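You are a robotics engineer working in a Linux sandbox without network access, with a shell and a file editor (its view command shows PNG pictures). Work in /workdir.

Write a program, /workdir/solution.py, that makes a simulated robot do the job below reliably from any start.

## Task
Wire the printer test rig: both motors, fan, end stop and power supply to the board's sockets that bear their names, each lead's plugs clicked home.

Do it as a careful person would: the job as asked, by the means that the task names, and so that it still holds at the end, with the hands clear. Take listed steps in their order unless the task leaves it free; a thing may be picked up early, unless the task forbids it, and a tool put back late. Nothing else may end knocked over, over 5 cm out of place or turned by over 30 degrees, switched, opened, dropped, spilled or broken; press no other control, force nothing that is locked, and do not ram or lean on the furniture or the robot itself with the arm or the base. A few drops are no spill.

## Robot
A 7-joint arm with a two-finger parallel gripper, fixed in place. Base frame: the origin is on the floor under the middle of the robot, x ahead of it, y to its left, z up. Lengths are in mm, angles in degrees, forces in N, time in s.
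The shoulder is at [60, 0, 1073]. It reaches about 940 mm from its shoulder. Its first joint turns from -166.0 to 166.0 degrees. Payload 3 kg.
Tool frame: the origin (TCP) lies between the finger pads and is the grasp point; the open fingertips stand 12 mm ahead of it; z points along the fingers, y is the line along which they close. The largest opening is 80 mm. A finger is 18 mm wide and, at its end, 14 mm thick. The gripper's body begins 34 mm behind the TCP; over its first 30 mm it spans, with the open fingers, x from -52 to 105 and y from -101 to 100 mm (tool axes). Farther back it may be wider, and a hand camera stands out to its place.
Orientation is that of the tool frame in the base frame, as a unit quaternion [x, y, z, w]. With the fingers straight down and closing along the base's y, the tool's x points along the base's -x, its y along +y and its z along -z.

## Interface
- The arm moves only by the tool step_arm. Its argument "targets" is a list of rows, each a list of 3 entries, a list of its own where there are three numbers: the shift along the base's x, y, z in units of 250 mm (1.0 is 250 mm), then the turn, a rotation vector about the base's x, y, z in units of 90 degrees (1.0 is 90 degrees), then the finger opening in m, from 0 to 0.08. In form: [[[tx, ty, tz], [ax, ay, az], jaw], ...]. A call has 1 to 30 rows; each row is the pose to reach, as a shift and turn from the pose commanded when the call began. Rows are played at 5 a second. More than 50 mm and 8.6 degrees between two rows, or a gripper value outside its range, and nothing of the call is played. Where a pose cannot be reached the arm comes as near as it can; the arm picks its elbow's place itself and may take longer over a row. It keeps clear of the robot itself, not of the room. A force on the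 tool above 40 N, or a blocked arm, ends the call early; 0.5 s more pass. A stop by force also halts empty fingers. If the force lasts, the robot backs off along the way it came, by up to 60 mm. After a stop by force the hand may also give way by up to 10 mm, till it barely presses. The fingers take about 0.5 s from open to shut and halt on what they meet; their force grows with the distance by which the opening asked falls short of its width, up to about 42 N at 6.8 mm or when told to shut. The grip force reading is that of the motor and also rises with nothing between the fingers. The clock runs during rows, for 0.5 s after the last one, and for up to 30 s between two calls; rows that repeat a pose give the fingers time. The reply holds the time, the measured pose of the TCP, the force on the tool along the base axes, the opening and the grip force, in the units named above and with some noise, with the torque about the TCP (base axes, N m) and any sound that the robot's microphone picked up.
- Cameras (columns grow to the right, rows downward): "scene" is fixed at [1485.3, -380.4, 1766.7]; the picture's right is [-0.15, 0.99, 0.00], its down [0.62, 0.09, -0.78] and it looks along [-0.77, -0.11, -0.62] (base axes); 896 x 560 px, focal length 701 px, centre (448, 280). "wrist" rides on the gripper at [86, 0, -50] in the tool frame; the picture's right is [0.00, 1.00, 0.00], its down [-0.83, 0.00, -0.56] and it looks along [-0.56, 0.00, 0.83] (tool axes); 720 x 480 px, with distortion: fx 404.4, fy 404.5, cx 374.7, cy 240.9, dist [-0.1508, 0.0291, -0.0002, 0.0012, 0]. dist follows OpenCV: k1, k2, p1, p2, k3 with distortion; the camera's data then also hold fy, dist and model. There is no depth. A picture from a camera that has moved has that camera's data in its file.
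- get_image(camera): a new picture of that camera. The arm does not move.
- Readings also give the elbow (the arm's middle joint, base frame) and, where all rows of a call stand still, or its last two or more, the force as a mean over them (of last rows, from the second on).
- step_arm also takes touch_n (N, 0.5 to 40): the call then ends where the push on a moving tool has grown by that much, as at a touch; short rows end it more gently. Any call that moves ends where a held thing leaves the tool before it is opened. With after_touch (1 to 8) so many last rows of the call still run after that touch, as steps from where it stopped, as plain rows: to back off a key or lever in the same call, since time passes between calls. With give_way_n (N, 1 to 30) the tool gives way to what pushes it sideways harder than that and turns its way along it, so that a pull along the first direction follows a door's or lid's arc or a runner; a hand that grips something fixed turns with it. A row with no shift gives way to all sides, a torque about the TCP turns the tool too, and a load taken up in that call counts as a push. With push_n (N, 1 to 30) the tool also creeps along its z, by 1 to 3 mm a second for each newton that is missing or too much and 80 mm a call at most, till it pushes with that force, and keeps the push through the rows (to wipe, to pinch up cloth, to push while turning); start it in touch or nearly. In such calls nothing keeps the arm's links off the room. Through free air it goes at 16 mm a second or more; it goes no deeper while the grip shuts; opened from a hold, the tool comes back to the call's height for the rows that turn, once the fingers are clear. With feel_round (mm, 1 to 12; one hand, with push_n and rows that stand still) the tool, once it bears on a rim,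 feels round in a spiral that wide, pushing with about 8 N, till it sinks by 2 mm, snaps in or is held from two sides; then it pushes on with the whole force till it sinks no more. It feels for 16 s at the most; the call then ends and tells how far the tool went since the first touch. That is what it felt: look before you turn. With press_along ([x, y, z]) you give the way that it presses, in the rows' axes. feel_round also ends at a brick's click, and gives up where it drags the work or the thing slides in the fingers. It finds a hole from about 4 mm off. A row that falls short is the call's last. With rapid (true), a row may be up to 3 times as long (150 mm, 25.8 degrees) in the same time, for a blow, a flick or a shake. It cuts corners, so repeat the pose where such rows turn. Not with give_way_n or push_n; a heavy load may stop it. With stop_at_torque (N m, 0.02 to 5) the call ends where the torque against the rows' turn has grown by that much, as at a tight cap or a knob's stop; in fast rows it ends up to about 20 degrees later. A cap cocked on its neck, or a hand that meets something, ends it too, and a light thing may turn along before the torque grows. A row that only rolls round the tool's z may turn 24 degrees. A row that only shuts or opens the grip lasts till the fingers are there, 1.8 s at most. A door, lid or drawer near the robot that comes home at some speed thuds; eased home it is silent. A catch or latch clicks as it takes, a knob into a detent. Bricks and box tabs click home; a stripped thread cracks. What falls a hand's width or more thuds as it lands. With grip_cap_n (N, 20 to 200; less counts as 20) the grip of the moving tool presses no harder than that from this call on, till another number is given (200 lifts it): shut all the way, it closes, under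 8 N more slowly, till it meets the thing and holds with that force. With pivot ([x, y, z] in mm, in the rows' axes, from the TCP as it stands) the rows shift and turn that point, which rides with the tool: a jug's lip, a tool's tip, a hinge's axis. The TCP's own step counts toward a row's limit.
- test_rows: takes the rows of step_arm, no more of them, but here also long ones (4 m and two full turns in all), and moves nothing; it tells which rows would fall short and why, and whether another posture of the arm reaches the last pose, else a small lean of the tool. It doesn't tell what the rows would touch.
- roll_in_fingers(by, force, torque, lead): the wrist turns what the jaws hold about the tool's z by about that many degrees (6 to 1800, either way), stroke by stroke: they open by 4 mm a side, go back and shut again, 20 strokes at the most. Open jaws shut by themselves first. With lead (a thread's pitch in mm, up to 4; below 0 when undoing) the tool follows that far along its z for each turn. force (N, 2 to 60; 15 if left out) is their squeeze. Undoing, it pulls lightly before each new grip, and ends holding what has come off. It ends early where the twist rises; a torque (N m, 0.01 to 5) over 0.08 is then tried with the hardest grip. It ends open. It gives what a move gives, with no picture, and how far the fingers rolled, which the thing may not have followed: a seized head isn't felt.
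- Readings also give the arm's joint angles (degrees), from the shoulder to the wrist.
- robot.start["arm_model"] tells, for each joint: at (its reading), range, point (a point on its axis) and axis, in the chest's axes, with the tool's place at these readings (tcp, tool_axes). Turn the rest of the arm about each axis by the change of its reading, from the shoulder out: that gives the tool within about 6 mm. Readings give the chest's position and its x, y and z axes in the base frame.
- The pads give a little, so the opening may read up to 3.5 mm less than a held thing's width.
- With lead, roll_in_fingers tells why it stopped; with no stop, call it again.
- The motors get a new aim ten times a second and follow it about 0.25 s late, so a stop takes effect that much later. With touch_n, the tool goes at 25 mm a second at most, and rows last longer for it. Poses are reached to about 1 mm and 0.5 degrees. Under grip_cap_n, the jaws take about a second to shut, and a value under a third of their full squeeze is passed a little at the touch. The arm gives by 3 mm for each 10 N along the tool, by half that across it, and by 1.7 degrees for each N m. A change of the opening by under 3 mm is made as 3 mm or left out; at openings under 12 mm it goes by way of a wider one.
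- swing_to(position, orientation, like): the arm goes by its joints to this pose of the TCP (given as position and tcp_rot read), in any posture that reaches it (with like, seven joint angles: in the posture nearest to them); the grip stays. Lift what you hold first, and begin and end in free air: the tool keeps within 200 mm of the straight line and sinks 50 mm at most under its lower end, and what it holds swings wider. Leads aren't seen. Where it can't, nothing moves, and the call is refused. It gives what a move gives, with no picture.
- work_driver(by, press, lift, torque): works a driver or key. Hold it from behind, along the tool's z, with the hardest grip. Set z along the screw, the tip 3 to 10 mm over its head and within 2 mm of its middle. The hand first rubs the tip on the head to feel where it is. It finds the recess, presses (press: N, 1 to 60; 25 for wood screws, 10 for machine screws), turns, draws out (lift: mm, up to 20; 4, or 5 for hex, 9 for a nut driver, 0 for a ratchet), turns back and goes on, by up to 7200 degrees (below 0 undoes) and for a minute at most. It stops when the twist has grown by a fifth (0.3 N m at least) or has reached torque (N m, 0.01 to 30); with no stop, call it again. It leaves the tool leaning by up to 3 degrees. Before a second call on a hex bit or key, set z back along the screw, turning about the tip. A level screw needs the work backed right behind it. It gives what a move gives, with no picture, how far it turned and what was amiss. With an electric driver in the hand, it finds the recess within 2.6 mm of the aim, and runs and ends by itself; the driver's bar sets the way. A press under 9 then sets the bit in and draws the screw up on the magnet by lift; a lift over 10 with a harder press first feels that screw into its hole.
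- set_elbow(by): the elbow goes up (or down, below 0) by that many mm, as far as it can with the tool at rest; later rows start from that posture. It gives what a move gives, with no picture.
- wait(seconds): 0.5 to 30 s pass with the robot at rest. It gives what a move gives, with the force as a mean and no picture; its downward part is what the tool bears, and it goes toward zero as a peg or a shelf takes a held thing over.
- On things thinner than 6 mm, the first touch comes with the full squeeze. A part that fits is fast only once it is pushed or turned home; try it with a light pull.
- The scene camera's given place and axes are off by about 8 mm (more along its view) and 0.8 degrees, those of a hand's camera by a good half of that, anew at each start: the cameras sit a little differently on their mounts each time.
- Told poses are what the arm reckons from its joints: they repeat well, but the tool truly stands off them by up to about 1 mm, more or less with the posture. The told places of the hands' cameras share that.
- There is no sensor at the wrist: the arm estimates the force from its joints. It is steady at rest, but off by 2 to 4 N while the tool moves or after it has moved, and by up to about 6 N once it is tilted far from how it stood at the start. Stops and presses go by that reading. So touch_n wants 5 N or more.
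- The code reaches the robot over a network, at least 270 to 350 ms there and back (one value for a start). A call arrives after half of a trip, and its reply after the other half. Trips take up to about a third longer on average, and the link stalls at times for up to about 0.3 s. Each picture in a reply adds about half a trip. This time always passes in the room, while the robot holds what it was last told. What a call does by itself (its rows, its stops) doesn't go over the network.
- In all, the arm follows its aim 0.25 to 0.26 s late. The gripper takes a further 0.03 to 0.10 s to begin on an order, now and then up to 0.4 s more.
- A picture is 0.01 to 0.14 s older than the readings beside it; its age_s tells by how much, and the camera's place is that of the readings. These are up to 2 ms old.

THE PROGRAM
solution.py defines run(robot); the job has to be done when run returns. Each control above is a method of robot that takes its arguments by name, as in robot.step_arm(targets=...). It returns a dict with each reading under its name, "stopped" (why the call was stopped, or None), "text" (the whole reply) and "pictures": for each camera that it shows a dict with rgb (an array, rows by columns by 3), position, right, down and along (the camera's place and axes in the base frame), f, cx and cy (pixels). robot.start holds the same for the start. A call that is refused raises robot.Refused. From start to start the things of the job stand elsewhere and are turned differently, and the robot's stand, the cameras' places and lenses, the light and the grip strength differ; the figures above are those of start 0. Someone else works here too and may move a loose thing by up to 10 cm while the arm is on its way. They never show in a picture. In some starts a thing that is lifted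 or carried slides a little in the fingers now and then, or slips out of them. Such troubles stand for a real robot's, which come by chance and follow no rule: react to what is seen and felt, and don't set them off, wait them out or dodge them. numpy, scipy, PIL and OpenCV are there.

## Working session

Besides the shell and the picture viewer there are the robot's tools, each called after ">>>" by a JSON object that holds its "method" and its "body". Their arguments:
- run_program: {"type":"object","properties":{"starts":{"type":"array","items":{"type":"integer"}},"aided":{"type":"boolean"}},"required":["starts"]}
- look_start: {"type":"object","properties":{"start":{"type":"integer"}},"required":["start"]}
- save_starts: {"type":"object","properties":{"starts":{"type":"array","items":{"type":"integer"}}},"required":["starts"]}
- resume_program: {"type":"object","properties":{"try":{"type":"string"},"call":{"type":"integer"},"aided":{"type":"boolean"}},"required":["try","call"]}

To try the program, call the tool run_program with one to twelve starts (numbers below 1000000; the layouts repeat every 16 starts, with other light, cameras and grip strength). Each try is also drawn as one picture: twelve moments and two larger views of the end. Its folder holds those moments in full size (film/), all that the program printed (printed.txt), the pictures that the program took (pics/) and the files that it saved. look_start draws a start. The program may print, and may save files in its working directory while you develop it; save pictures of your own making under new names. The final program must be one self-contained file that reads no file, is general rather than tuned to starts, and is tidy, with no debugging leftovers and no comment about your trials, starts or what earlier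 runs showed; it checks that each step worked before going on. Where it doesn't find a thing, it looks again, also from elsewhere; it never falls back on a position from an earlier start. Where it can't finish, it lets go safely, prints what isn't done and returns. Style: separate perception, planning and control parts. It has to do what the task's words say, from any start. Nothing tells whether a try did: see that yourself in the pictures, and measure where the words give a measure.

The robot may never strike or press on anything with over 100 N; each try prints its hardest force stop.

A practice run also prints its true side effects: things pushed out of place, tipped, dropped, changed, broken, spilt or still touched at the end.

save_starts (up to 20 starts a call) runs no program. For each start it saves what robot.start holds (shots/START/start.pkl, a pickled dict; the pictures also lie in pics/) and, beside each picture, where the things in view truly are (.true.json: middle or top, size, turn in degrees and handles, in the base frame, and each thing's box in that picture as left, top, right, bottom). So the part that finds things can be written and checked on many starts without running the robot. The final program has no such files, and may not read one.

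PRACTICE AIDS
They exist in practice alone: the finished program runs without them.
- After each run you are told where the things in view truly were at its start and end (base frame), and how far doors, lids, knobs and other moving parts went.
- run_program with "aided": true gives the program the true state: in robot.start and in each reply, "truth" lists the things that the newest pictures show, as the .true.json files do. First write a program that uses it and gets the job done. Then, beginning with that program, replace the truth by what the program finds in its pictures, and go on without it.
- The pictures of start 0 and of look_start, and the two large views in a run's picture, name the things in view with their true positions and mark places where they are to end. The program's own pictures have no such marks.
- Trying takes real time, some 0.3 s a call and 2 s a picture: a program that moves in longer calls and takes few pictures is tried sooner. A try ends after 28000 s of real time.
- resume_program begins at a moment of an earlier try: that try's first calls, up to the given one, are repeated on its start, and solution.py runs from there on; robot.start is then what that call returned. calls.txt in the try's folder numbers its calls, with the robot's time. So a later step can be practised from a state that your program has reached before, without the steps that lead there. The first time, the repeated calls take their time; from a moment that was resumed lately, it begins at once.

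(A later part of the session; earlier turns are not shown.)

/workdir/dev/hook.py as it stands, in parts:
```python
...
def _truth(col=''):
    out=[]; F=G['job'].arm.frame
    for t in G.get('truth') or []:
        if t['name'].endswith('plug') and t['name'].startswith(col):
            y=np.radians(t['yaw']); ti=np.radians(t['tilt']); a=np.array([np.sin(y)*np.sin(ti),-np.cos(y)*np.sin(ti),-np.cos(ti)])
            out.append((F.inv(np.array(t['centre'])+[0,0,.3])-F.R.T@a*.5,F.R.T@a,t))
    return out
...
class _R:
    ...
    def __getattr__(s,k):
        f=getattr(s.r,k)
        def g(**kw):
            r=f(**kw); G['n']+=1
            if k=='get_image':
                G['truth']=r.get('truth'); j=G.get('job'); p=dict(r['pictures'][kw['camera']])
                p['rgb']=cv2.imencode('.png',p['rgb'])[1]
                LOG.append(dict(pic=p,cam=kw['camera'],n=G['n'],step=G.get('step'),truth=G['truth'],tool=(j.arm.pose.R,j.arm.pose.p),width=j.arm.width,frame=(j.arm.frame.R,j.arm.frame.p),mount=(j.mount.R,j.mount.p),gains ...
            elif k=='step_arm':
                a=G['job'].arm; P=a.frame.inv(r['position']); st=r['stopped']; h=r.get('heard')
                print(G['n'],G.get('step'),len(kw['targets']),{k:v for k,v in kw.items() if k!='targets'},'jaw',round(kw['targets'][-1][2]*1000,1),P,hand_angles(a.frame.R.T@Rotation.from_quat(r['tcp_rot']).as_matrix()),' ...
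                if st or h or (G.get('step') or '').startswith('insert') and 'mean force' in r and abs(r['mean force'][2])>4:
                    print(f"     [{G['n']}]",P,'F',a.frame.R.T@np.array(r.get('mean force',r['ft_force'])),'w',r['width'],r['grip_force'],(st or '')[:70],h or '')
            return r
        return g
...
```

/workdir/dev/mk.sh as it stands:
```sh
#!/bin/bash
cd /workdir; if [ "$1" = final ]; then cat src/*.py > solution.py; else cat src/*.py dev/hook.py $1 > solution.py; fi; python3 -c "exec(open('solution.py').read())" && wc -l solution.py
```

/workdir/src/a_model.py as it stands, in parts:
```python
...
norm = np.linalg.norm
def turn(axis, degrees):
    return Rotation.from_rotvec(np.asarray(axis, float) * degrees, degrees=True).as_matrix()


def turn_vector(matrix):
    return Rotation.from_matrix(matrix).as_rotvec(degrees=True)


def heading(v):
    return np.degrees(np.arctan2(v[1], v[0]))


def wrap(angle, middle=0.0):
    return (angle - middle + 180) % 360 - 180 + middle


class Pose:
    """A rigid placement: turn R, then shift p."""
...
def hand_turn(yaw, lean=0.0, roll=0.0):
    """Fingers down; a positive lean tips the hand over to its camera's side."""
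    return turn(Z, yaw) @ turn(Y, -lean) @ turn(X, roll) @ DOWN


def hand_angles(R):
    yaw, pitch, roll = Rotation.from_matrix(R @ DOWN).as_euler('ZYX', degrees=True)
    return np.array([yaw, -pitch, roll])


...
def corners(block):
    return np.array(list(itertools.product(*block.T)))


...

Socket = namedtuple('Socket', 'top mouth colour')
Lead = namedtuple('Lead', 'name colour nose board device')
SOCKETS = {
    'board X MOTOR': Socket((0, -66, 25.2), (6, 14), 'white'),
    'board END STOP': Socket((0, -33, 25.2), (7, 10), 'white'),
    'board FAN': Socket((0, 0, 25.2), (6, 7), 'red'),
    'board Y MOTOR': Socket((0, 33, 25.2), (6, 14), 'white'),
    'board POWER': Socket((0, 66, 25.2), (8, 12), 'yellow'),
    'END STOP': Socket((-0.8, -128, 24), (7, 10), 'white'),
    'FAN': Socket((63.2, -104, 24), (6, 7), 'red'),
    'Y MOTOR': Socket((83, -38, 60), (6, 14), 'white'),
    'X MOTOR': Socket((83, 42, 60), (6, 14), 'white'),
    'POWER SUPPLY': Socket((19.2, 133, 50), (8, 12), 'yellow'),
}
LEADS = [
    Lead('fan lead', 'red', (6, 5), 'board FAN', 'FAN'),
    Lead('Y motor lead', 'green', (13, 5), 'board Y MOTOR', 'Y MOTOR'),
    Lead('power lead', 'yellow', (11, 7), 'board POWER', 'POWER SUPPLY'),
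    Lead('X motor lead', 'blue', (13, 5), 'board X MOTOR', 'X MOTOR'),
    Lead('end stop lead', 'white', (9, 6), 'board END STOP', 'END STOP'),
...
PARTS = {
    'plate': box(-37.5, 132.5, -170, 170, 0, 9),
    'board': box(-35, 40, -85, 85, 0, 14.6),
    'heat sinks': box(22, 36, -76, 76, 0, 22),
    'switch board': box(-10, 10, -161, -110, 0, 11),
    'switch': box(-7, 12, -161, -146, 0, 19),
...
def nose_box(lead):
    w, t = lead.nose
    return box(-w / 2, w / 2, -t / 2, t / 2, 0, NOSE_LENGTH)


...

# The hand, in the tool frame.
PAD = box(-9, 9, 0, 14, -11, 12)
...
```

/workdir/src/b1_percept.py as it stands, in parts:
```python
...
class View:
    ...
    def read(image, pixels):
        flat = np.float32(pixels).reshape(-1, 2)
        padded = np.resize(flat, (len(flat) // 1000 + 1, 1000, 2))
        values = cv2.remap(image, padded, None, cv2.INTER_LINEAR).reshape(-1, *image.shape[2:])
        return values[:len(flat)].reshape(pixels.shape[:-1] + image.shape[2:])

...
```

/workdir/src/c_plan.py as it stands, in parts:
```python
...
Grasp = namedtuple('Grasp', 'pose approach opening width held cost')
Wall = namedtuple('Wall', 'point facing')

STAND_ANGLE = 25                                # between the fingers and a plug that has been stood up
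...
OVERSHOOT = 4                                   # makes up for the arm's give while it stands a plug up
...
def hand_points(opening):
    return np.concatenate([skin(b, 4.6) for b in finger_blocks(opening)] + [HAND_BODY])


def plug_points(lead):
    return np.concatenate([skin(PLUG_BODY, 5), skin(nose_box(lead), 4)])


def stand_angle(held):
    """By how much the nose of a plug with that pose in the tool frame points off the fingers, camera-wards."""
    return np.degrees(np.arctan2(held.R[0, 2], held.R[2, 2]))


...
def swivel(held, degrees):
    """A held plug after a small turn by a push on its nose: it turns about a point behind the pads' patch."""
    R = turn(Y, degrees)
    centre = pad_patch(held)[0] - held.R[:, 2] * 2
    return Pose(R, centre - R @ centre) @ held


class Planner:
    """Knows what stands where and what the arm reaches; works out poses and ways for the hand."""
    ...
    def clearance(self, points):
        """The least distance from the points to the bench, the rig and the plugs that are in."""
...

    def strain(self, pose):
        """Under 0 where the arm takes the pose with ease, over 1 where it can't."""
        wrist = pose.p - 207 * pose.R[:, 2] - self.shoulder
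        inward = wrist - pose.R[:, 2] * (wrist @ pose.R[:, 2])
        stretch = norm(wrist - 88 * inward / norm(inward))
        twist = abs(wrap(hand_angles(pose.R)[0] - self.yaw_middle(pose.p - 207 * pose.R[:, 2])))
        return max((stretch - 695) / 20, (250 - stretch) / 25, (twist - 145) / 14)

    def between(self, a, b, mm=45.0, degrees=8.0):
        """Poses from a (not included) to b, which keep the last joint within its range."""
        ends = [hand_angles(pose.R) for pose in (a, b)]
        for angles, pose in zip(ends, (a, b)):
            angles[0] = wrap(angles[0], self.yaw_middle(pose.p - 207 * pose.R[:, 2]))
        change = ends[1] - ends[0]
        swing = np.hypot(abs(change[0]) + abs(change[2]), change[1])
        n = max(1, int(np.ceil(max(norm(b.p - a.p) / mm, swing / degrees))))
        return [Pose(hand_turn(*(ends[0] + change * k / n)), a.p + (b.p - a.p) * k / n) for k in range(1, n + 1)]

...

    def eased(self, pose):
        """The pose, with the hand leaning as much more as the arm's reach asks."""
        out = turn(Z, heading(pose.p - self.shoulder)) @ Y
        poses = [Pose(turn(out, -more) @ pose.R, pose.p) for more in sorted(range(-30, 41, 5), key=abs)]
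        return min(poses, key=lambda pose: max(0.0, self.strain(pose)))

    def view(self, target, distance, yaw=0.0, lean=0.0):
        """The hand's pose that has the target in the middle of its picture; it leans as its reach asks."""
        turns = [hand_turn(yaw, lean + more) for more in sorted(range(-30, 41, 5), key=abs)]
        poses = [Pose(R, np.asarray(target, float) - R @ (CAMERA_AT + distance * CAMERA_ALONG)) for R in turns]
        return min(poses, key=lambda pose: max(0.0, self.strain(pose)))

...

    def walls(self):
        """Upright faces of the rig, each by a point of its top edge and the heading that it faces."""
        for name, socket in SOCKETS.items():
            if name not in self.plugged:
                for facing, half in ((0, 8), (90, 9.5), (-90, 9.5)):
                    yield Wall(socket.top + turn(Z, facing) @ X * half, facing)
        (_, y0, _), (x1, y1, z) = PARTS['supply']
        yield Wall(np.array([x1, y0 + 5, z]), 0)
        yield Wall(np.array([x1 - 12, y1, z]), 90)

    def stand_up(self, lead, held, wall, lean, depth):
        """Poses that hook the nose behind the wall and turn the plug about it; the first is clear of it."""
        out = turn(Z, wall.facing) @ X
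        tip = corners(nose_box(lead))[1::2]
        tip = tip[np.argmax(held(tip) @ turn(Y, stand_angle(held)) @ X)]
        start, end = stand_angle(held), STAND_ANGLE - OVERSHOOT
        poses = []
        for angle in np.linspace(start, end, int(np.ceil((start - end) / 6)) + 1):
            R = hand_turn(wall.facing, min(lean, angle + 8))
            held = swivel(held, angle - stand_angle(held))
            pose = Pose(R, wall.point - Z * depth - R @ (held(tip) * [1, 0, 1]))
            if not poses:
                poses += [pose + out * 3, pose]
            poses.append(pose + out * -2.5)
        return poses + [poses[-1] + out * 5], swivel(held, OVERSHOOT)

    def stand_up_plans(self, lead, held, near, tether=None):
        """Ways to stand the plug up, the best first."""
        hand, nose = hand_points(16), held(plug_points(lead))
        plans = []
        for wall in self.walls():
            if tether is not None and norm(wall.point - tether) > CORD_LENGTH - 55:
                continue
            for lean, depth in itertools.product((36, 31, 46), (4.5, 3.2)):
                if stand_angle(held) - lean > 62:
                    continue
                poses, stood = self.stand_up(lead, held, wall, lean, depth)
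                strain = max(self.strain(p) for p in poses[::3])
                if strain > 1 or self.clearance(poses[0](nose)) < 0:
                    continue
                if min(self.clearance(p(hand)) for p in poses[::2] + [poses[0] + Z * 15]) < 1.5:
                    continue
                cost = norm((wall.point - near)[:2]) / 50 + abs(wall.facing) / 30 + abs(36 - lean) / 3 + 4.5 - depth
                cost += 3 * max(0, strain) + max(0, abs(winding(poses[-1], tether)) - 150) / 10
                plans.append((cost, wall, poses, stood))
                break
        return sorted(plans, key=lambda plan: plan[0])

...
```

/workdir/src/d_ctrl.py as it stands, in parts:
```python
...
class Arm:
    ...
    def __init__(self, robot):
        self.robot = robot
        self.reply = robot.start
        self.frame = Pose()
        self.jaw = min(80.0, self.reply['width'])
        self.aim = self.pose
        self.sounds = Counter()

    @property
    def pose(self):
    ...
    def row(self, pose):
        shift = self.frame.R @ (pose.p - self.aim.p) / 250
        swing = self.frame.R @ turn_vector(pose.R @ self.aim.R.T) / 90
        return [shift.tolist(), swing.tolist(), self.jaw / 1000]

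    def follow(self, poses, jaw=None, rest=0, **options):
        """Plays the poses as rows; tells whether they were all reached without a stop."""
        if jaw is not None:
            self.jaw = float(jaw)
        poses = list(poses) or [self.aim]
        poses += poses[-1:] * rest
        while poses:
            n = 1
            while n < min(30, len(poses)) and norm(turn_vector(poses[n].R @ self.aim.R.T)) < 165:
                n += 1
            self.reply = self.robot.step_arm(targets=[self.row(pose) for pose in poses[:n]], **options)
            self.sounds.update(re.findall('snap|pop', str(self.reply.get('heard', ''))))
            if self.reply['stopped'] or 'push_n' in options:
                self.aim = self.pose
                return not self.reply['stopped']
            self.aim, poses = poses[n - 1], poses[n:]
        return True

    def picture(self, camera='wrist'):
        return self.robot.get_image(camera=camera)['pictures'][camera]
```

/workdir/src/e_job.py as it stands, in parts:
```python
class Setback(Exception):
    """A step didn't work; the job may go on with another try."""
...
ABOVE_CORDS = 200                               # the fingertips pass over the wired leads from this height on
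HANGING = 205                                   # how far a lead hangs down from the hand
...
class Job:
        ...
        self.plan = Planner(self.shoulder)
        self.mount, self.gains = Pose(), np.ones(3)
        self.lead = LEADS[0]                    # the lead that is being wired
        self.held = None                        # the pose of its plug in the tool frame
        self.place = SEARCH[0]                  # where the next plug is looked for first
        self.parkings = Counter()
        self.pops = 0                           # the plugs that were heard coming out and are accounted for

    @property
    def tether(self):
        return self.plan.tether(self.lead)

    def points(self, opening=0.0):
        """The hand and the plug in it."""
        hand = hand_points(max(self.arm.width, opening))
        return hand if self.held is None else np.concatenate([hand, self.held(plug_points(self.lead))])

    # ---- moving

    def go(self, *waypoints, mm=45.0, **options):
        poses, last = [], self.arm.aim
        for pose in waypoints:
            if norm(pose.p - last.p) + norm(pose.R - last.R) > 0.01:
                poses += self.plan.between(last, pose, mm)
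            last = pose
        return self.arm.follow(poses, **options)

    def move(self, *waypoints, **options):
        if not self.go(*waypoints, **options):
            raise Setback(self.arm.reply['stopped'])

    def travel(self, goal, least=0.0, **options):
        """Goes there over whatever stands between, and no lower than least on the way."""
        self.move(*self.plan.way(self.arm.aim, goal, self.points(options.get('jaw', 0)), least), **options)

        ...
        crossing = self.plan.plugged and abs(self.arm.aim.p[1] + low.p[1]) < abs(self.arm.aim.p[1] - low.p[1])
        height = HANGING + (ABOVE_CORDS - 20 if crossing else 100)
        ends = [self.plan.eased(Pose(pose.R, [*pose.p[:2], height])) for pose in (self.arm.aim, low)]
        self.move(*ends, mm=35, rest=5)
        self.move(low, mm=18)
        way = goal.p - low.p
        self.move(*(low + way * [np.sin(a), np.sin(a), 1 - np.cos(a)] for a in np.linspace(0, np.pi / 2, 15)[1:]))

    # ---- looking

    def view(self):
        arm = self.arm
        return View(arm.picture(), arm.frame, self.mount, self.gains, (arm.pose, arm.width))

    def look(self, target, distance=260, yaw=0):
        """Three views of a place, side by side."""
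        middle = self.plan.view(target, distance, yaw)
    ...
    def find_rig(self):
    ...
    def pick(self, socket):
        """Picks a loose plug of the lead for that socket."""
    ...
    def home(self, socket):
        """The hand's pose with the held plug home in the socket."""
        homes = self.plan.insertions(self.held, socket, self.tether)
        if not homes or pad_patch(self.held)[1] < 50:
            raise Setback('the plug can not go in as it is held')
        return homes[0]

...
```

```bash
cd /workdir && cut -c1-330 runs/014_start7/calls.log | sed -n '9,34p'
```

```text
17 pick red board FAN 6 {} jaw 50.0 [-28.6 257.7  58.7] [-4.4 -0.   0. ] F [-1.1 -1.5  1.2] 50.1 0.0 [  9.  13.  12. 123.  -4.  44.  28.] | joints allow a turn about the tool's z of: [90.0, -270.0]
19 pick red board FAN 2 {} jaw 28.4 [-29.4 257.3  33.5] [-4.8  0.1  0.1] F [-0.7 -1.   0.4] 27.9 0.1 [ 10.  15.  12. 124.  -5.  41.  29.] | joints allow a turn about the tool's z of: [90.0, -270.0]
20 pick red board FAN 4 {'touch_n': 8} jaw 28.4 [-30.5 257.7  12.8] [-4.8  0.1  0. ] F [-1.1 -1.7  1.7] 27.9 0.0 [ 10.  18.  11. 125.  -6.  38.  30.] | joints allow a turn about the tool's z of: [100.0, -270.0]
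21 pick red board FAN 3 {} jaw 13.8 [-30.5 257.5  12.8] [-4.8  0.1  0. ] F [-1.1 -1.8  1. ] 15.3 18.8 [ 10.  18.  11. 125.  -6.  38.  30.] | joints allow a turn about the tool's z of: [100.0, -270.0]
22 pick red board FAN 2 {} jaw 13.8 [-30.7 257.6  42.8] [-4.8 -0.   0. ] F [-1.9 -0.7 -0.2] 15.3 18.8 [ 10.  14.  12. 124.  -4.  42.  29.] | joints allow a turn about the tool's z of: [90.0, -270.0]
24 stand_up red board FAN 6 {} jaw 13.8 [ 44.1 132.9  80.2] [ 0.1 35.7 -0.1] F [-0.3 -3.2  0.2] 15.3 19.2 [ 16.  12. -15. 134. -47.  -2.  50.] | joints allow a turn about the tool's z of: [170.0, -280.0]
25 stand_up red board FAN 4 {'touch_n': 8} jaw 13.8 [ 44.4 132.4  60. ] [-0.1 36.3 -0. ] F [ 1.1 -1.8  1.9] 15.3 18.6 [ 24.  16. -24. 132. -53.  -6.  58.] | joints allow a turn about the tool's z of: [170.0, -280.0]
26 stand_up red board FAN 14 {} jaw 13.8 [ 18.9 132.7  71.7] [ 0.  29.2  0. ] F [-0.4 -1.  -0.3] 15.6 19.3 [  6.   9.  -2. 138. -28.   4.  32.] | joints allow a turn about the tool's z of: [160.0, -270.0]
27 stand_up red board FAN 3 {} jaw 13.8 [ 24.1 133.3  91.6] [ 0.2 29.2 -0.1] F [-0.7 -1.6 -0.3] 15.6 19.4 [  4.   7.   1. 138. -23.   7.  28.] | joints allow a turn about the tool's z of: [160.0, -270.0]
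29 None 3 {} jaw 0.0 [ 24.  132.9  91.7] [ 0.2 29.3  0. ] F [-0.6 -1.6 -0.3] 15.6 19.4 [  4.   7.   1. 138. -23.   7.  28.] | joints allow a turn about the tool's z of: [160.0, -270.0]
30 None 3 {} jaw 6.0 [ 24.  132.9  91.7] [ 0.2 29.3  0. ] F [-0.6 -1.6 -0.3] 15.6 19.0 [  4.   7.   1. 138. -23.   7.  28.] | joints allow a turn about the tool's z of: [160.0, -270.0]
31 None 3 {} jaw 0.0 [ 24.  132.9  91.7] [ 0.2 29.3  0. ] F [-0.6 -1.5 -0.3] 15.6 18.8 [  4.   7.   1. 138. -23.   7.  28.] | joints allow a turn about the tool's z of: [160.0, -270.0]
32 None 3 {} jaw 9.0 [ 24.  132.9  91.7] [ 0.2 29.3  0. ] F [-0.6 -1.5 -0.3] 15.6 19.0 [  4.   7.   1. 138. -23.   7.  28.] | joints allow a turn about the tool's z of: [160.0, -270.0]
33 None 3 {} jaw 0.0 [ 24.  132.9  91.7] [ 0.2 29.3  0. ] F [-0.6 -1.5 -0.3] 15.6 18.9 [  4.   7.   1. 138. -23.   7.  28.] | joints allow a turn about the tool's z of: [160.0, -270.0]
34 None 14 {} jaw 0.0 [ 64.8 121.6 309.3] [-0.1 47.   0.1] F [-0.7 -2.1 -0.5] 15.6 19.1 [  5.  -7.   0. 128. -18.  12.  21.] | joints allow a turn about the tool's z of: [160.0, -240.0]
36 None 4 {} jaw 0.0 [ 64.2 121.9 246.2] [-0.2 47.   0.3] F [-1.2 -2.1  1. ] 15.6 18.8 [  0.  -3.   2. 132. -30.   4.  32.] | joints allow a turn about the tool's z of: [90.0, -240.0]
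38 None 14 {} jaw 0.0 [-5.7 -0.7 51.3] [-0.2 47.2  0.3] F [-0.2 -1.3  1.2] 15.3 19.1 [ -9.  15.  -2. 150. -15. -32.   6.] | joints allow a turn about the tool's z of: [140.0, -220.0]
40 None 18 {} jaw 0.0 [ -6.3  -1.  264.9] [-0.3 47.5  0.4] F [ 0.  -0.6  0.1] 15.3 19.1 [ -94.  -15.   70.  118. -121.  -33.  119.] | out of reach, approached as far as the arm can: row 7 (row 7: joint 6, 7 at its end (1 is at the shoulder); short by 12.0 mm and 0.0 degrees) joints allow a turn about the tool's z of: [0.0, -360.
42 None 4 {} jaw 0.0 [ -6.3  -0.9 201.1] [-0.3 47.5  0.4] F [-0.1 -2.7  0.4] 15.3 18.7 [ -85.   -5.   64.  128. -113.  -20.  103.] | joints allow a turn about the tool's z of: [30.0, -330.0]
44 None 14 {} jaw 0.0 [ -78.4 -123.9   21.3] [ 0.2 48.3 -0.2] F [-2.3 -1.6 26.6] 15.6 19.6 [-91.  36.  64. 156.   1. -33. -45.] | out of reach, approached as far as the arm can: row 14 (row 14: joint 6 at its end (1 is at the shoulder); short by 7.0 mm and 0.0 degrees) joints allow a turn about the tool's z of: [170.0, -180.0]
46 None 18 {} jaw 0.0 [ -7.1  -1.  272.5] [-0.4 47.6  0.4] F [ 0.8 -1.5 -0.5] 15.6 19.1 [-146.   22.  137.  143.  -37.    8.   21.] | joints allow a turn about the tool's z of: [120.0, -250.0]
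48 None 4 {} jaw 0.0 [ -6.7  -1.3 209.3] [-0.3 47.6  0.4] F [-0.5 -1.1  0.3] 15.6 18.6 [-146.   13.  132.  146.  -43.   -4.   28.] | joints allow a turn about the tool's z of: [160.0, -260.0]
50 None 9 {} jaw 0.0 [-101.8    7.3  132.6] [-0.2 47.5  0.5] F [ 0.4 -0.8  0.1] 15.6 19.3 [-132.   30.  112.  152. -122.    8.   91.] | joints allow a turn about the tool's z of: [60.0, -350.0]
52 None 14 {} jaw 0.0 [ -77.5 -123.9   20.2] [-0.1 48.2  0.4] F [ 0.4 -4.2 23.4] 15.6 19.7 [-109.   52.   71.  138. -143.   12.   81.] | joints allow a turn about the tool's z of: [80.0, -320.0]
54 None 18 {} jaw 0.0 [ -6.5  -1.1 273.3] [-0.4 47.6  0.4] F [-0.4 -1.2  0. ] 15.6 19.1 [-120.   40.  115.  138.  -74.   25.   45.] | joints allow a turn about the tool's z of: [120.0, -250.0]
56 None 4 {} jaw 0.0 [ -6.5  -1.4 208.5] [-0.3 47.6  0.4] F [ 0.7 -1.9  0.1] 15.6 18.8 [-116.   32.  105.  139.  -86.   14.   58.] | joints allow a turn about the tool's z of: [160.0, -260.0]
```

```bash
cd /workdir && python3 - <<'E'
p='src/c_plan.py'; s=open(p).read()
a=s.index("    def strain(self"); b=s.index("    def between(")
s=s[:a]+'''    def posture(self, pose):
        """About the joint angles for the pose, with the elbow up, and the distance from shoulder to wrist."""
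        along = pose.R[:, 2]
        flange = pose.p - HAND_LENGTH * along - self.shoulder
        outward = flange - along * (flange @ along)
        wrist = flange - WRIST_OFFSET * outward / norm(outward)
        stretch, azimuth = norm(wrist), heading(wrist)
        (a, bend_a), (b, bend_b), d = UPPER_ARM, FOREARM, np.clip(stretch, 100, 719)
        at_shoulder, at_wrist = np.degrees(np.arccos([(d * d + a * a - b * b) / (2 * d * a), (d * d + b * b - a * a) / (2 * d * b)]))
        rise = np.degrees(np.arcsin(wrist[2] / stretch))
        dip = np.degrees(np.arctan2(along @ turn(Z, azimuth) @ X, -along[2]))
        twist = wrap(azimuth - hand_angles(pose.R)[0], -45)
        return np.array([azimuth, 90 - rise - at_shoulder - bend_a, 0, at_shoulder + at_wrist + bend_a + bend_b, 0,
                         90 + rise - at_wrist - bend_b - dip, twist]), stretch

    def strain(self, pose):
        """Under 0 where the arm takes the pose with ease, over 1 where it can't."""
        joints, stretch = self.posture(pose)
        return max((stretch - 692) / 20, (250 - stretch) / 25, (-20 - joints[5]) / 10, (abs(joints[6] + 45) - 145) / 14)

    def eased(self, pose):
        """The pose, leaning as much more as the reach asks, or as much less as keeps the wrist bent.

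        With a straight wrist the last joints wind up on long moves."""
        def unease(pose):
            return max(0.0, self.strain(pose)) + max(0.0, 15 - self.posture(pose)[0][5]) / 10

        across = turn(Z, heading(pose.p - self.shoulder)) @ Y
        if not unease(pose):
            return pose
        return min((Pose(turn(across, -more) @ pose.R, pose.p) for more in sorted(range(-48, 41, 4), key=abs)), key=unease)

'''+s[b:]
a=s.index("    def eased(self, pose):\n        \"\"\"The pose, with the hand leaning"); b=s.index("    def view(self")
s=s[:a]+s[b:]
s=s.replace("pose.p - 207 * pose.R[:, 2]","pose.p - HAND_LENGTH * pose.R[:, 2]")
s=s.replace("Wall = namedtuple('Wall', 'point facing')","Wall = namedtuple('Wall', 'point facing height')")
a=s.index("    def walls(self"); b=s.index("    def stand_up_plans")
s=s[:a]+'''    def walls(self):
        """Upright faces of the rig, each by a point of its top edge, the heading that it faces and its height."""
        for name, socket in SOCKETS.items():
            if name not in self.plugged:
                for facing, half in ((0, 8), (90, 9.5), (-90, 9.5)):
                    yield Wall(socket.top + turn(Z, facing) @ X * half, facing, socket.height)
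        (_, y0, _), (x1, y1, z) = PARTS['supply']
        yield Wall(np.array([x1, y0 + 5, z]), 0, 30)
        yield Wall(np.array([x1 - 12, y1, z]), 90, 30)

    def stand_up(self, lead, held, wall, lean, deepest):
        """Poses that hook the nose behind the wall and turn the plug about it; the first is clear of it."""
        out = turn(Z, wall.facing) @ X
        tips = corners(nose_box(lead))[1::2]
        tip = tips[np.argmax(held(tips) @ turn(Y, stand_angle(held)) @ X)]
        start, end = stand_angle(held), STAND_ANGLE - OVERSHOOT
        poses = []
        for angle in np.linspace(start, end, int(np.ceil((start - end) / 6)) + 1):
            R = hand_turn(wall.facing, min(lean, angle + 8))
            held = swivel(held, angle - stand_angle(held))
            depth = min(deepest, wall.height + 0.5 - np.ptp(held(tips) @ R[2]))
            pose = Pose(R, wall.point - Z * depth - R @ (held(tip) * [1, 0, 1]))
            if not poses:
                poses += [pose + out * 3, pose]
            poses.append(pose + out * -2.5)
        return poses + [poses[-1] + out * 5], swivel(held, OVERSHOOT)

'''+s[b:]
s=s.replace("hand, nose = hand_points(16), held(plug_points(lead))\n","hand = hand_points(16)\n")
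s=s.replace("for lean, depth in itertools.product((36, 31, 46), (4.5, 3.2)):","for lean, depth in itertools.product((36, 31, 42), (7.0, 5.5)):")
s=s.replace("""                if strain > 1 or self.clearance(poses[0](nose)) < 0:
                    continue
                if min(self.clearance(p(hand)) for p in poses[::2] + [poses[0] + Z * 15]) < 1.5:""","""                if strain > 1 or min(self.clearance(p(hand)) for p in poses[::2] + [poses[0] + Z * 15]) < 0.8:""")
s=s.replace("abs(36 - lean) / 3 + 4.5 - depth","abs(36 - lean) / 3 + 7 - depth")
open(p,'w').write(s)

p='src/a_model.py'; s=open(p).read()
s=s.replace("Socket = namedtuple('Socket', 'top mouth colour')","Socket = namedtuple('Socket', 'top height mouth colour')")
s=re.sub(r"25\.2\), \(","25.2), 10.6, (",s) if (re:=__import__('re')) else s
s=s.replace("(-0.8, -128, 24), (","(-0.8, -128, 24), 13, (").replace("(63.2, -104, 24), (","(63.2, -104, 24), 15, (").replace("60), (6, 14)","60), 9, (6, 14)").replace("133, 50), (","133, 50), 9, (")
s=s.replace("# The hand, in the tool frame.","""# The arm's links: their lengths between the joints and the angles that their offsets make.
UPPER_ARM, FOREARM = (326.6, 14.6), (392.8, 12.1)
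WRIST_OFFSET, HAND_LENGTH = 88, 207

# The hand, in the tool frame.""")
open(p,'w').write(s)

p='src/d_ctrl.py'; s=open(p).read()
a=s.index("    def follow(self"); b=s.index("    def picture(")
s=s[:a]+'''    def note(self, reply):
        """Takes in the reply to a move; tells whether the move came to its end."""
        self.reply = reply
        self.sounds.update(re.findall('snap|pop', str(reply.get('heard', ''))))
        self.hitch = reply['stopped'] or ('a pose is out of reach' if 'out of reach' in reply['text'] else None)
        if self.hitch:
            self.aim = self.pose
        return not self.hitch

    def follow(self, poses, jaw=None, rest=0, **options):
        """Plays the poses as rows; tells whether they were all reached without a stop."""
        if jaw is not None:
            self.jaw = float(jaw)
        poses = list(poses) or [self.aim]
        poses += poses[-1:] * rest
        while poses:
            n = 1
            while n < min(30, len(poses)) and norm(turn_vector(poses[n].R @ self.aim.R.T)) < 165:
                n += 1
            if not self.note(self.robot.step_arm(targets=[self.row(pose) for pose in poses[:n]], **options)):
                return False
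            self.aim, poses = poses[n - 1], poses[n:]
        return True

    def swing(self, pose, joints):
        """Goes to the pose by the joints, into about that posture; tells whether it got there."""
        goal = self.frame @ pose
        like = joints + np.eye(7)[0] * heading(self.frame.R[:, 0])
        try:
            reply = self.robot.swing_to(position=goal.p.tolist(), orientation=Rotation.from_matrix(goal.R).as_quat().tolist(),
                                        like=like.tolist())
        except self.robot.Refused:
            return False
        self.aim = pose
        return self.note(reply)

'''+s[b:]
s=s.replace("        self.sounds = Counter()\n","        self.sounds = Counter()\n        self.hitch = None                       # why the last move ended early\n")
s=s.replace('''    @property
    def force(self):''','''    @property
    def wound_up(self):
        joints = self.reply['joint angles']
        return abs(joints[2]) > 60 or abs(joints[4]) > 75

    @property
    def force(self):''')
open(p,'w').write(s)

p='src/e_job.py'; s=open(p).read()
s=s.replace("raise Setback(self.arm.reply['stopped'])","raise Setback(self.arm.hitch)")
a=s.index("    def travel(self"); b=s.index("    # ---- looking")
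s=s[:a]+'''    def swing(self, pose):
        """Turns the hand on the spot in free air, and unwinds the arm if it needs that."""
        arm = self.arm
        if norm(turn_vector(pose.R @ arm.aim.R.T)) > 0.5 or arm.wound_up:
            if not arm.swing(pose, self.plan.posture(pose)[0]):
                self.move(pose)

    def travel(self, goal, least=0.0, via=(), **options):
        """Goes there over whatever stands between, or by the waypoints given; no lower than least on the way."""
        arm, plan = self.arm, self.plan
        points = self.points(options.get('jaw', 0))
        if not via and norm(goal.p - arm.aim.p) + norm(turn_vector(goal.R @ arm.aim.R.T)) < 50:
            self.move(*plan.way(arm.aim, goal, points, least), **options)
            return
        self.swing(plan.eased(arm.aim))
        self.move(*map(plan.eased, [*via, goal] if via else plan.way(arm.aim, plan.eased(goal), points, least)), **options)
        self.swing(goal)

    def carry(self, goal):
        """Takes the held plug there; a cord that is fast is led so that it doesn't wind round the fingers."""
        start, tether, via = self.arm.aim, self.tether, []
        if tether is not None and norm((goal.p - start.p)[:2]) + norm(turn_vector(goal.R @ start.R.T)) > 50:
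            yaw = hand_angles(goal.R)[0]
            over = Pose(hand_turn(yaw), tether + turn(Z, yaw) @ [-50, 0, 145])
            via = [start + Z * max(0, 105 - start.p[2]), over, goal + Z * max(0, 125 - goal.p[2])]
        self.travel(goal, via=via, mm=30)

    def carry_hanging(self, goal, spot):
        """Lifts the whole lead by the held plug, sets its other plug down at the spot and goes on to the goal."""
        start = self.arm.aim
        back = (goal.p - spot) * [1, 1, 0]
        low = Pose(goal.R, spot + back / norm(back) * 20 + Z * HANGING)
        crossing = self.plan.plugged and start.p[1] * low.p[1] < 0
        up, over = (Pose(pose.R, [*pose.p[:2], HANGING + (ABOVE_CORDS - 20 if crossing else 100)]) for pose in (start, low))
        self.travel(self.plan.eased(over), via=[up], mm=35, rest=5)
        way = goal.p - low.p
        arc = [low + way * [np.sin(a), np.sin(a), 1 - np.cos(a)] for a in np.linspace(0, np.pi / 2, 14, endpoint=False)]
        self.travel(goal, via=arc, mm=25)

'''+s[b:]
open(p,'w').write(s)

p='dev/hook.py'; s=open(p).read()
s=s.replace("        f=getattr(s.r,k)\n        def g(**kw):\n            r=f(**kw); G['n']+=1\n","""        f=getattr(s.r,k)
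        if k=='Refused': return f
        def g(**kw):
            try: r=f(**kw)
            except s.r.Refused as e: print('   REFUSED',k,str(e)[:200]); raise
            G['n']+=1
""")
s=s.replace("elif k=='step_arm':","elif k in('step_arm','swing_to'):")
s=s.replace("len(kw['targets']),{k:v for k,v in kw.items() if k!='targets'},'jaw',round(kw['targets'][-1][2]*1000,1),","round(r['time_s'],1),len(kw['targets']) if k=='step_arm' else ('SWING',np.round(kw['like'])),kw.get('touch_n',''),")
s=s.replace("""|mean force):.*$','',r['text'])""","""|mean force|joints allow[^:]*):.*$','',r['text'])""")
s=s.replace("st=r['stopped']; h=r.get('heard')","st=r['stopped'] or ('SHORT' if 'out of reach' in r['text'] else None); h=r.get('heard')")
open(p,'w').write(s)
E
cat > dev/x3.py <<'E'
def _p2(j,tag):
    j.arm.picture('scene'); ts=sorted(_truth(j.lead.colour),key=lambda t:-norm(t[0]-j.arm.pose.p))
    if not ts or norm(ts[0][0]-j.arm.pose.p)<25: return f'{tag} ?'
    m,a,t=ts[0]; return f"{tag} {np.round(m).astype(int)} ax{round(heading(a))%180}/{t['tilt']} h{t['foot_top_z'][1]-t['foot_top_z'][0]:.0f}"
def _run(robot):
    j=Job(robot); j.find_rig(); arm=j.arm; s='board FAN'; E=j.plan.eased
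    j.pick(s); j.stand_up(s)
    if stand_angle(j.held)>36: j.stand_up(s)
    goal=j.home(s)+Z*9
    def trial(spot,via=None,h=205):
        low=Pose(goal.R,np.array(spot,float)+Z*h); out=[f'{spot} {via}']
        j.travel(E(Pose(goal.R,[*low.p[:2],310])),via=[Pose(goal.R,[*arm.aim.p[:2],310])],mm=35,rest=5); out.append(_p2(j,'hang'))
        j.go(E(low),mm=18)
        if via is not None:
            low=Pose(goal.R,via); j.go(E(low),mm=14); out.append(_p2(j,'via'))
        way=goal.p-low.p
        j.travel(goal,via=[low + way * [np.sin(a), np.sin(a), 1 - np.cos(a)] for a in np.linspace(0, np.pi / 2, 14,endpoint=False)[1:]]); out.append(_p2(j,'end'))
        print(' | '.join(out))
    trial((65,122,41)); trial((65,122,41)); trial((65,122,41),(-30,130,170)); trial((65,122,41),(-30,130,170))
    trial((40,90,41)); trial((40,90,41),(-50,100,170)); trial((40,200,0)); trial((40,260,0)); trial((40,200,0),(-50,180,150))
E
dev/mk.sh dev/x3.py; cd dev; python3 - <<'E'
from lib import *
pl=Planner(np.array([-553,54,193.6]))
print(pl.posture(Pose(hand_turn(0,47.2),[-5.7,-0.7,51.3])), pl.posture(Pose(hand_turn(-4.4,0),[-28.6,257.7,58.7])))
h0=Pose(np.array([[0,0,1],[1,0,0],[0,1,0.]]),[13,0,7])
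order=['board FAN','FAN','board Y MOTOR','Y MOTOR','board POWER','POWER SUPPLY','board X MOTOR','X MOTOR','board END STOP']
for sx in (454,652):
  pl.shoulder=np.array([-sx,0,193.])
  for k in (0,1,3,5,7,9):
    pl.plugged=set(order[:k]); r=pl.stand_up_plans(LEADS[2],h0,np.zeros(3))
    print(sx,k,[(tuple(w.point.round().astype(int).tolist()[:2]),round(c-norm(w.point[:2])/50,1).item(),round(hand_angles(p[0].R)[1])) for c,w,p,s in r if w.facing==0])
E
```

```text
1549 solution.py
(array([ -6.28,  14.72,   0.  , 150.28,   0.  , -32.03,  -6.28]), np.float64(345.03451045626275)) (array([ 21.23,  12.42,   0.  , 123.54,   0.  ,  44.04,  25.63]), np.float64(480.0192779955222))
454 0 [((91, -38), 0.0, 36), ((91, 42), -0.0, 36), ((7, -128), 0.0, 36), ((27, 133), 0.0, 36)]
454 1 [((91, -38), 0.0, 36), ((91, 42), -0.0, 36), ((7, -128), 0.0, 36), ((27, 133), 0.0, 36)]
454 3 [((91, -38), 0.0, 36), ((91, 42), -0.0, 36), ((7, -128), 0.0, 36), ((27, 133), 0.0, 36)]
454 5 [((91, 42), -0.0, 36), ((7, -128), 0.0, 36), ((27, 133), 0.0, 36)]
454 7 [((91, 42), -0.0, 36), ((7, -128), 1.5, 36)]
454 9 [((7, -128), 1.5, 36)]
652 0 [((91, -38), 0.0, 36), ((91, 42), -0.0, 36), ((7, -128), 0.0, 36), ((27, 133), 0.0, 36)]
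652 1 [((91, -38), 0.0, 36), ((91, 42), -0.0, 36), ((7, -128), 0.0, 36), ((27, 133), 0.0, 36)]
652 3 [((91, -38), 0.0, 36), ((91, 42), -0.0, 36), ((7, -128), 0.0, 36), ((27, 133), 0.0, 36)]
652 5 [((91, 42), -0.0, 36), ((7, -128), 0.0, 36), ((27, 133), 0.0, 36)]
652 7 [((91, 42), -0.0, 36), ((7, -128), 1.5, 36)]
652 9 [((7, -128), 1.5, 36)]
```

>>> {"method": "run_program", "body": {"starts": [7], "aided": true}}

```text
start 7: the program ran to its end; ended at 198 s after 101 calls; force stops 0; side effects: rig red lead b is still touched; picture: runs/015_start7/film.png
truly, at the start (base frame, mm): green motor lead middle [778.0, 259.0, 883.0]; green plug middle [723.0, 311.0, 885.0], turned -116.0 degrees; green plug middle [702.0, 268.0, 885.0], turned -116.0 degrees; red fan lead middle [654.0, 221.0, 883.0]; red plug middle [583.0, 251.0, 885.0], turned -95.0 degrees; red plug middle [580.0, 203.0, 885.0], turned -95.0 degrees; yellow power lead middle [749.0, -300.0, 883.0]; yellow plug middle [673.0, -292.0, 885.0], turned -78.0 degrees; yellow plug middle [683.0, -339.0, 885.0], turned -78.0 degrees; white switch lead middle [660.0, -448.0, 883.0]; white plug middle [597.0, -405.0, 885.0], turned -108.0 degrees; white plug middle [584.0, -450.0, 885.0], turned -105.0 degrees; blue motor lead middle [686.0, -512.0, 883.0]; blue plug middle [612.0, -509.0, 885.0], turned -74.0 degrees; blue plug middle [619.0, -547.0, 885.0], turned -78.0 degrees; wire brush middle [840.0, 190.0, 900.0], turned -87.0 degrees
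truly, at the end (base frame, mm): green motor lead middle [778.0, 259.0, 883.0]; green plug middle [723.0, 311.0, 885.0], turned -116.0 degrees; green plug middle [702.0, 268.0, 885.0], turned -116.0 degrees; red fan lead middle [662.0, 35.0, 943.0]; red plug middle [679.0, 149.0, 893.0], turned -152.0 degrees; red plug middle [616.0, -55.0, 923.0], turned -90.0 degrees; yellow power lead middle [749.0, -300.0, 883.0]; yellow plug middle [673.0, -292.0, 885.0], turned -78.0 degrees; yellow plug middle [683.0, -339.0, 885.0], turned -78.0 degrees; white switch lead middle [660.0, -448.0, 883.0]; blue motor lead middle [686.0, -512.0, 883.0]; glass wash jar middle [840.0, -30.0, 925.0], turned -90.0 degrees; frame corner screw middle [820.0, -178.0, 902.0], turned to 0.0 degrees (shut 0.0, open 1440.0); frame corner middle [851.0, -200.0, 889.0], turned -90.0 degrees; wire brush middle [840.0, 190.0, 900.0], turned -87.0 degrees; empty spool middle [955.0, 35.0, 903.0], turned -82.0 degrees
truly, parts that move: frame corner screw turns from 0 (shut) to 1440 (open) degrees: 0 at the start, 0 to 0 on the way, 0 at the end
[0|0] find_rig red 
   rig [613.3 -54.4 879.8] -0.01 mount [ 6.5 -0.7  4.8] [-0.35, -0.23, 0.23] [0.9599999785423279, 0.9900000095367432, 1.059999942779541]
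[10|15] pick red board FAN
   #7 plug [-28.7 305.6   6. ] dir 176 dip -3 roll 4 sc 0.94 err [1.2 0.3 0.5] 3
   #7 plug [-32.4 257.9   5.8] dir 175 dip -3 roll 1 sc 0.94 err [0.4 0.5 0.3] 3
   grasp [-4.4 -0.   0. ] [-25.7 305.4  13. ] open 29 w 16.0 cost 2.1 others 46
   grasp [-4.8 -0.   0. ] [-29.4 257.6  13. ] open 28 w 16.0 cost 2.1 others 22
   took w 15.3 f 17.8 off [-0.1 -0.3  0.2]
   #9 held [3.7 1.2 7.3] 92 sc 0.73 w 15.3 exp [2.9 7.4] 91 true [2.9 0.6 7.7] (90, 0)
[23|36] stand_up red board FAN
   walls [(2.7, [27.0, 133.0, 50.0], 0), (4.9, [91.0, 42.0, 60.0], 0)]
   #10 held [-2.7  1.1 10.9] 31 sc 0.74 w 15.6 exp [-0.2 11.7] 25 true [-3.   0.4 10.4] (30, 0)
(65, 122, 41) None | hang [ 92 150 132] ax139/7 h35 | end [ 76 141  46] ax104/90 h11
(65, 122, 41) None | hang [ 94 162 124] ax131/1 h33 | end [ 81 135  46] ax105/90 h11
(65, 122, 41) (-30, 130, 170) | hang [ 96 158 121] ax123/2 h33 | via [ 76 154  52] ax149/59 h29 | end [ 75 140  47] ax23/94 h14
(65, 122, 41) (-30, 130, 170) | hang [ 87 155 123] ax131/4 h35 | via [ 74 154  53] ax150/59 h29 | end [ 76 141  48] ax20/88 h12
(40, 90, 41) None | hang [ 67  99 122] ax134/10 h36 | end [ 61 116  47] ax126/89 h11
(40, 90, 41) (-50, 100, 170) | hang [ 65 116 122] ax126/5 h35 | via [ 55 122  53] ax147/58 h29 | end [ 91 117  46] ax4/90 h11
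(40, 200, 0) None | hang [ 65 234 122] ax131/4 h34 | end [ 56 184  16] ax135/33 h38
(40, 260, 0) None | hang [ 68 293 121] ax130/3 h34 | end [ 45 185  16] ax136/35 h38
(40, 200, 0) (-50, 180, 150) | hang [ 67 212 116] ax125/10 h36 | via [ 55 225  12] ax156/55 h28 | end [ 66 203  14] ax118/51 h36
cpu 10
```

```bash
cd /workdir && grep SWING runs/015_start7/calls.log | head -4 | cut -c1-260; sed -n '14,19p' runs/015_start7/calls.log | cut -c1-200
cat > dev/x3.py <<'E'
def _p2(j,tag):
    j.arm.picture('scene'); ts=sorted(_truth(j.lead.colour),key=lambda t:-norm(t[0]-j.arm.pose.p))
    if not ts or norm(ts[0][0]-j.arm.pose.p)<25: return f'{tag} ?'
    m,a,t=ts[0]; a=a*(1 if a[2]<0 else -1)
    if t['tilt']>75: a=a*np.sign(a@G['last'])
    G['last']=a
    return f"{tag} {np.round(m).astype(int)} dir{round(heading(a))}/{t['tilt']} h{t['foot_top_z'][1]-t['foot_top_z'][0]:.0f}"
def _run(robot):
    j=Job(robot); j.find_rig(); arm=j.arm; s='board FAN'; E=j.plan.eased
    j.pick(s); j.stand_up(s)
    def trial(s,spot,via=None,h=205):
        goal=j.home(s)+Z*9
        low=Pose(goal.R,np.array(spot,float)+Z*h); out=[f'{s[6:]} {spot} {via}']; G['last']=-Z
        j.travel(E(Pose(goal.R,[*low.p[:2],300])),via=[Pose(goal.R,[*arm.aim.p[:2],300])],mm=45,rest=3)
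        j.go(E(low),mm=25)
        if via is not None:
            low=Pose(goal.R,via); j.go(E(low),mm=16); out.append(_p2(j,'via'))
        way=goal.p-low.p; arc=[low + way * [np.sin(a), np.sin(a), 1 - np.cos(a)] for a in np.linspace(0, np.pi / 2, 14,endpoint=False)[1:]]
        if via is None:
            j.go(*map(E,arc[:9])); arc=arc[9:]; out.append(_p2(j,'mid'))
        j.travel(goal,via=arc); out.append(_p2(j,'end'))
        print(' | '.join(out))
    for a in (((55,112,41),),((55,112,41),(60,20,160)),((55,112,41),(150,60,160)),((40,112,41),(150,110,160)),((55,112,41),(0,20,160))): trial('board FAN',*a)
    for a in (((55,115,41),),((55,115,41),(60,20,160)),((55,115,41),(150,60,160)),((55,115,41),(-30,110,170))): trial('board Y MOTOR',*a)
    for a in (((20,200,0),),((20,200,0),(20,110,115)),((0,200,0),(110,150,115)),((20,200,0),(-60,170,115))): trial('board POWER',*a)
E
dev/mk.sh dev/x3.py
```

```text
25 stand_up red board FAN 43.2 ('SWING', array([  9.,  12.,   0., 138.,   0.,  -5.,   9.]))  [ 44.8 133.1  80.1] [-0.1 36.  -0.1] F [-0.4 -1.5 -0.4] 15.3 17.8 [ 30.  13. -26. 137. -25.  -4.  32.] | 
30 None 53.0 ('SWING', array([  9.,   7.,   0., 134.,   0.,  19.,   9.]))  [ 23.4 132.9  90.4] [ 0.5 20.7 -1.2] F [-0.3 -2.  -0.3] 15.6 18.0 [ 19.   7. -11. 134.  -8.  19.  15.] | 
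35 None 65.0 ('SWING', array([ -7.,   8.,   0., 146.,   0.,  -4.,  -7.]))  [-8.  -1.1 51.5] [-0.  30.2  0.1] F [-0.8 -1.2 -0.6] 15.6 18.6 [-25.   8.  22. 145.  21.  -3. -25.] | 
37 None 67.3 ('SWING', array([ -7.,   7.,   0., 137.,   0.,  21.,  -6.]))  [-8.1 -0.9 52.1] [-0.8 14.6  1.8] F [0.1 0.  0.7] 15.6 18.4 [-12.   7.   6. 137.   7.  21. -11.] | 
24 stand_up red board FAN 41.2 5  [ 44.3 132.8  80.1] [ 1.1 20.3 -2.2] F [-0.5 -0.7  0.3] 15.3 18.0 [  3.  11.   4. 129. -14.  21.  19.] | 
25 stand_up red board FAN 43.2 ('SWING', array([  9.,  12.,   0., 138.,   0.,  -5.,   9.]))  [ 44.8 133.1  80.1] [-0.1 36.  -0.1] F [-0.4 -1.5 -0.4] 15.3 17.8 [ 30.  13. -26. 137. -25.  -4.  32.] | 
26 stand_up red board FAN 44.8 4 8 [ 44.2 133.6  60.2] [-0.1 35.9 -0.1] F [ 0.8 -1.7  1.6] 15.3 17.8 [ 31.  16. -27. 136. -25.  -7.  33.] | 
27 stand_up red board FAN 48.5 14  [ 21.  132.5  70. ] [-0.2 29.1  0.1] F [ 7.  -1.1 -2.3] 15.6 18.6 [ 22.   9. -16. 139. -17.   3.  23.] | 
28 stand_up red board FAN 50.0 3  [ 23.1 133.   90.7] [-0.2 28.8 -0.1] F [-0.7 -1.4 -0.8] 15.6 18.3 [ 21.   7. -14. 138. -15.   7.  22.] | 
30 None 53.0 ('SWING', array([  9.,   7.,   0., 134.,   0.,  19.,   9.]))  [ 23.4 132.9  90.4] [ 0.5 20.7 -1.2] F [-0.3 -2.  -0.3] 15.6 18.0 [ 19.   7. -11. 134.  -8.  19.  15.] | 
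1554 solution.py
```

>>> {"method": "run_program", "body": {"starts": [10], "aided": true}}

```text
start 10: the program ran to its end; ended at 237 s after 134 calls; force stops 0; side effects: rig red lead b is still touched; picture: runs/016_start10/film.png
truly, at the start (base frame, mm): green motor lead middle [788.0, 383.0, 883.0]; green plug middle [728.0, 431.0, 885.0], turned -111.0 degrees; green plug middle [711.0, 386.0, 885.0], turned -111.0 degrees; red fan lead middle [684.0, 356.0, 883.0]; red plug middle [613.0, 390.0, 885.0], turned -91.0 degrees; red plug middle [612.0, 342.0, 885.0], turned -91.0 degrees; yellow power lead middle [838.0, -139.0, 883.0]; yellow plug middle [763.0, -118.0, 885.0], turned -86.0 degrees; yellow plug middle [767.0, -166.0, 885.0], turned -86.0 degrees; white switch lead middle [734.0, -274.0, 883.0]; white plug middle [683.0, -212.0, 885.0], turned -125.0 degrees; white plug middle [662.0, -255.0, 885.0], turned -124.0 degrees; blue motor lead middle [801.0, -321.0, 883.0]; blue plug middle [726.0, -330.0, 886.0], turned -65.0 degrees; blue plug middle [744.0, -375.0, 885.0], turned -62.0 degrees
truly, at the end (base frame, mm): green motor lead middle [788.0, 383.0, 883.0]; green plug middle [728.0, 431.0, 885.0], turned -111.0 degrees; green plug middle [711.0, 386.0, 885.0], turned -111.0 degrees; red fan lead middle [721.0, 214.0, 943.0]; red plug middle [706.0, 307.0, 890.0], turned -147.0 degrees; red plug middle [663.0, 160.0, 924.0], turned -90.0 degrees; yellow power lead middle [838.0, -139.0, 883.0]; white switch lead middle [734.0, -274.0, 883.0]; white plug middle [683.0, -212.0, 885.0], turned -125.0 degrees; white plug middle [662.0, -255.0, 885.0], turned -124.0 degrees; blue plug middle [726.0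, -330.0, 886.0], turned -65.0 degrees; blue plug middle [744.0, -375.0, 885.0], turned -62.0 degrees; glass wash jar middle [890.0, 120.0, 925.0], turned -90.0 degrees; wire brush middle [890.0, 340.0, 900.0], turned -87.0 degrees; frame corner screw middle [870.0, -28.0, 902.0], turned to 0.0 degrees (shut 0.0, open 1440.0); frame corner middle [901.0, -50.0, 889.0], turned -90.0 degrees
truly, parts that move: frame corner screw turns from 0 (shut) to 1440 (open) degrees: 0 at the start, 0 to 0 on the way, 0 at the end
[0|0] find_rig red 
   rig [661.8  94.4 879.6] 0.09 mount [-0.6  3.1 -4.7] [-0.24, -0.05, 0.37] [1.0, 0.9900000095367432, 1.0]
[10|15] pick red board FAN
   #7 plug [-49.9 247.6   5.6] dir 178 dip -3 roll 1 sc 0.94 err [-1.  -0.1 -0.1] 3
   #7 plug [-48.9 295.5   5.9] dir 179 dip -3 roll 4 sc 0.94 err [-1.1 -0.1  0.2] 3
   grasp [-1.5 -0.   0. ] [-46.9 247.5  13. ] open 28 w 16.0 cost 2.0 others 16
   grasp [-1. -0.  0.] [-45.9 295.5  13. ] open 29 w 16.0 cost 2.2 others 43
   took w 15.4 f 18.7 off [ 0.3 -0.1  0.1]
   #9 held [ 3.9 -0.8  6.5] 93 sc 0.68 w 15.4 exp [3.3 7.6] 92 true [ 1.9 -0.3  6.1] (90, 0)
[23|35] stand_up red board FAN
   walls [(2.7, [27.0, 133.0, 50.0], 0), (5.0, [91.0, 42.0, 60.0], 0)]
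   #10 held [-2.8 -0.7 10.4] 24 sc 0.63 w 15.4 exp [ 0.4 11. ] 25 true [-3.5 -0.1 10. ] (33, 0)
FAN (55, 112, 41) None | mid [ 66 125  59] dir138/8 h35 | end [ 68 123  48] dir117/90 h11
FAN (55, 112, 41) (60, 20, 160) | via [ 82 128  54] dir128/55 h33 | end [ 73 128  48] dir115/90 h11
FAN (55, 112, 41) (150, 60, 160) | via [ 91 137  53] dir157/69 h29 | end [ 75 130  47] dir114/90 h11
FAN (40, 112, 41) (150, 110, 160) | via [ 80 139  52] dir141/77 h25 | end [ 63 127  48] dir122/90 h11
FAN (55, 112, 41) (0, 20, 160) | via [ 81 127  52] dir96/61 h27 | end [ 79 128  48] dir111/89 h12
Y MOTOR (55, 115, 41) None | mid [ 86 130  53] dir98/56 h31 | end [ 83 136  47] dir116/90 h11
Y MOTOR (55, 115, 41) (60, 20, 160) | via [ 93 127  53] dir120/62 h29 | end [ 84 133  48] dir113/90 h11
Y MOTOR (55, 115, 41) (150, 60, 160) | via [106 135  53] dir135/76 h26 | end [ 88 130  48] dir109/89 h11
Y MOTOR (55, 115, 41) (-30, 110, 170) | via [ 72 133  54] dir132/54 h33 | end [ 81 126  48] dir124/90 h11
POWER (20, 200, 0) None | mid [ 55 200  13] dir101/51 h32 | end [ 50 204  12] dir127/55 h28
POWER (20, 200, 0) (20, 110, 115) | via [ 59 206  12] dir125/62 h30 | end [ 57 205  12] dir128/57 h29
POWER (0, 200, 0) (110, 150, 115) | via [ 56 229  11] dir129/82 h22 | end [ 46 218  10] dir130/64 h24
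POWER (20, 200, 0) (-60, 170, 115) | via [ 51 217  18] dir100/10 h35 | end [ 45 212  11] dir123/59 h26
cpu 10
```

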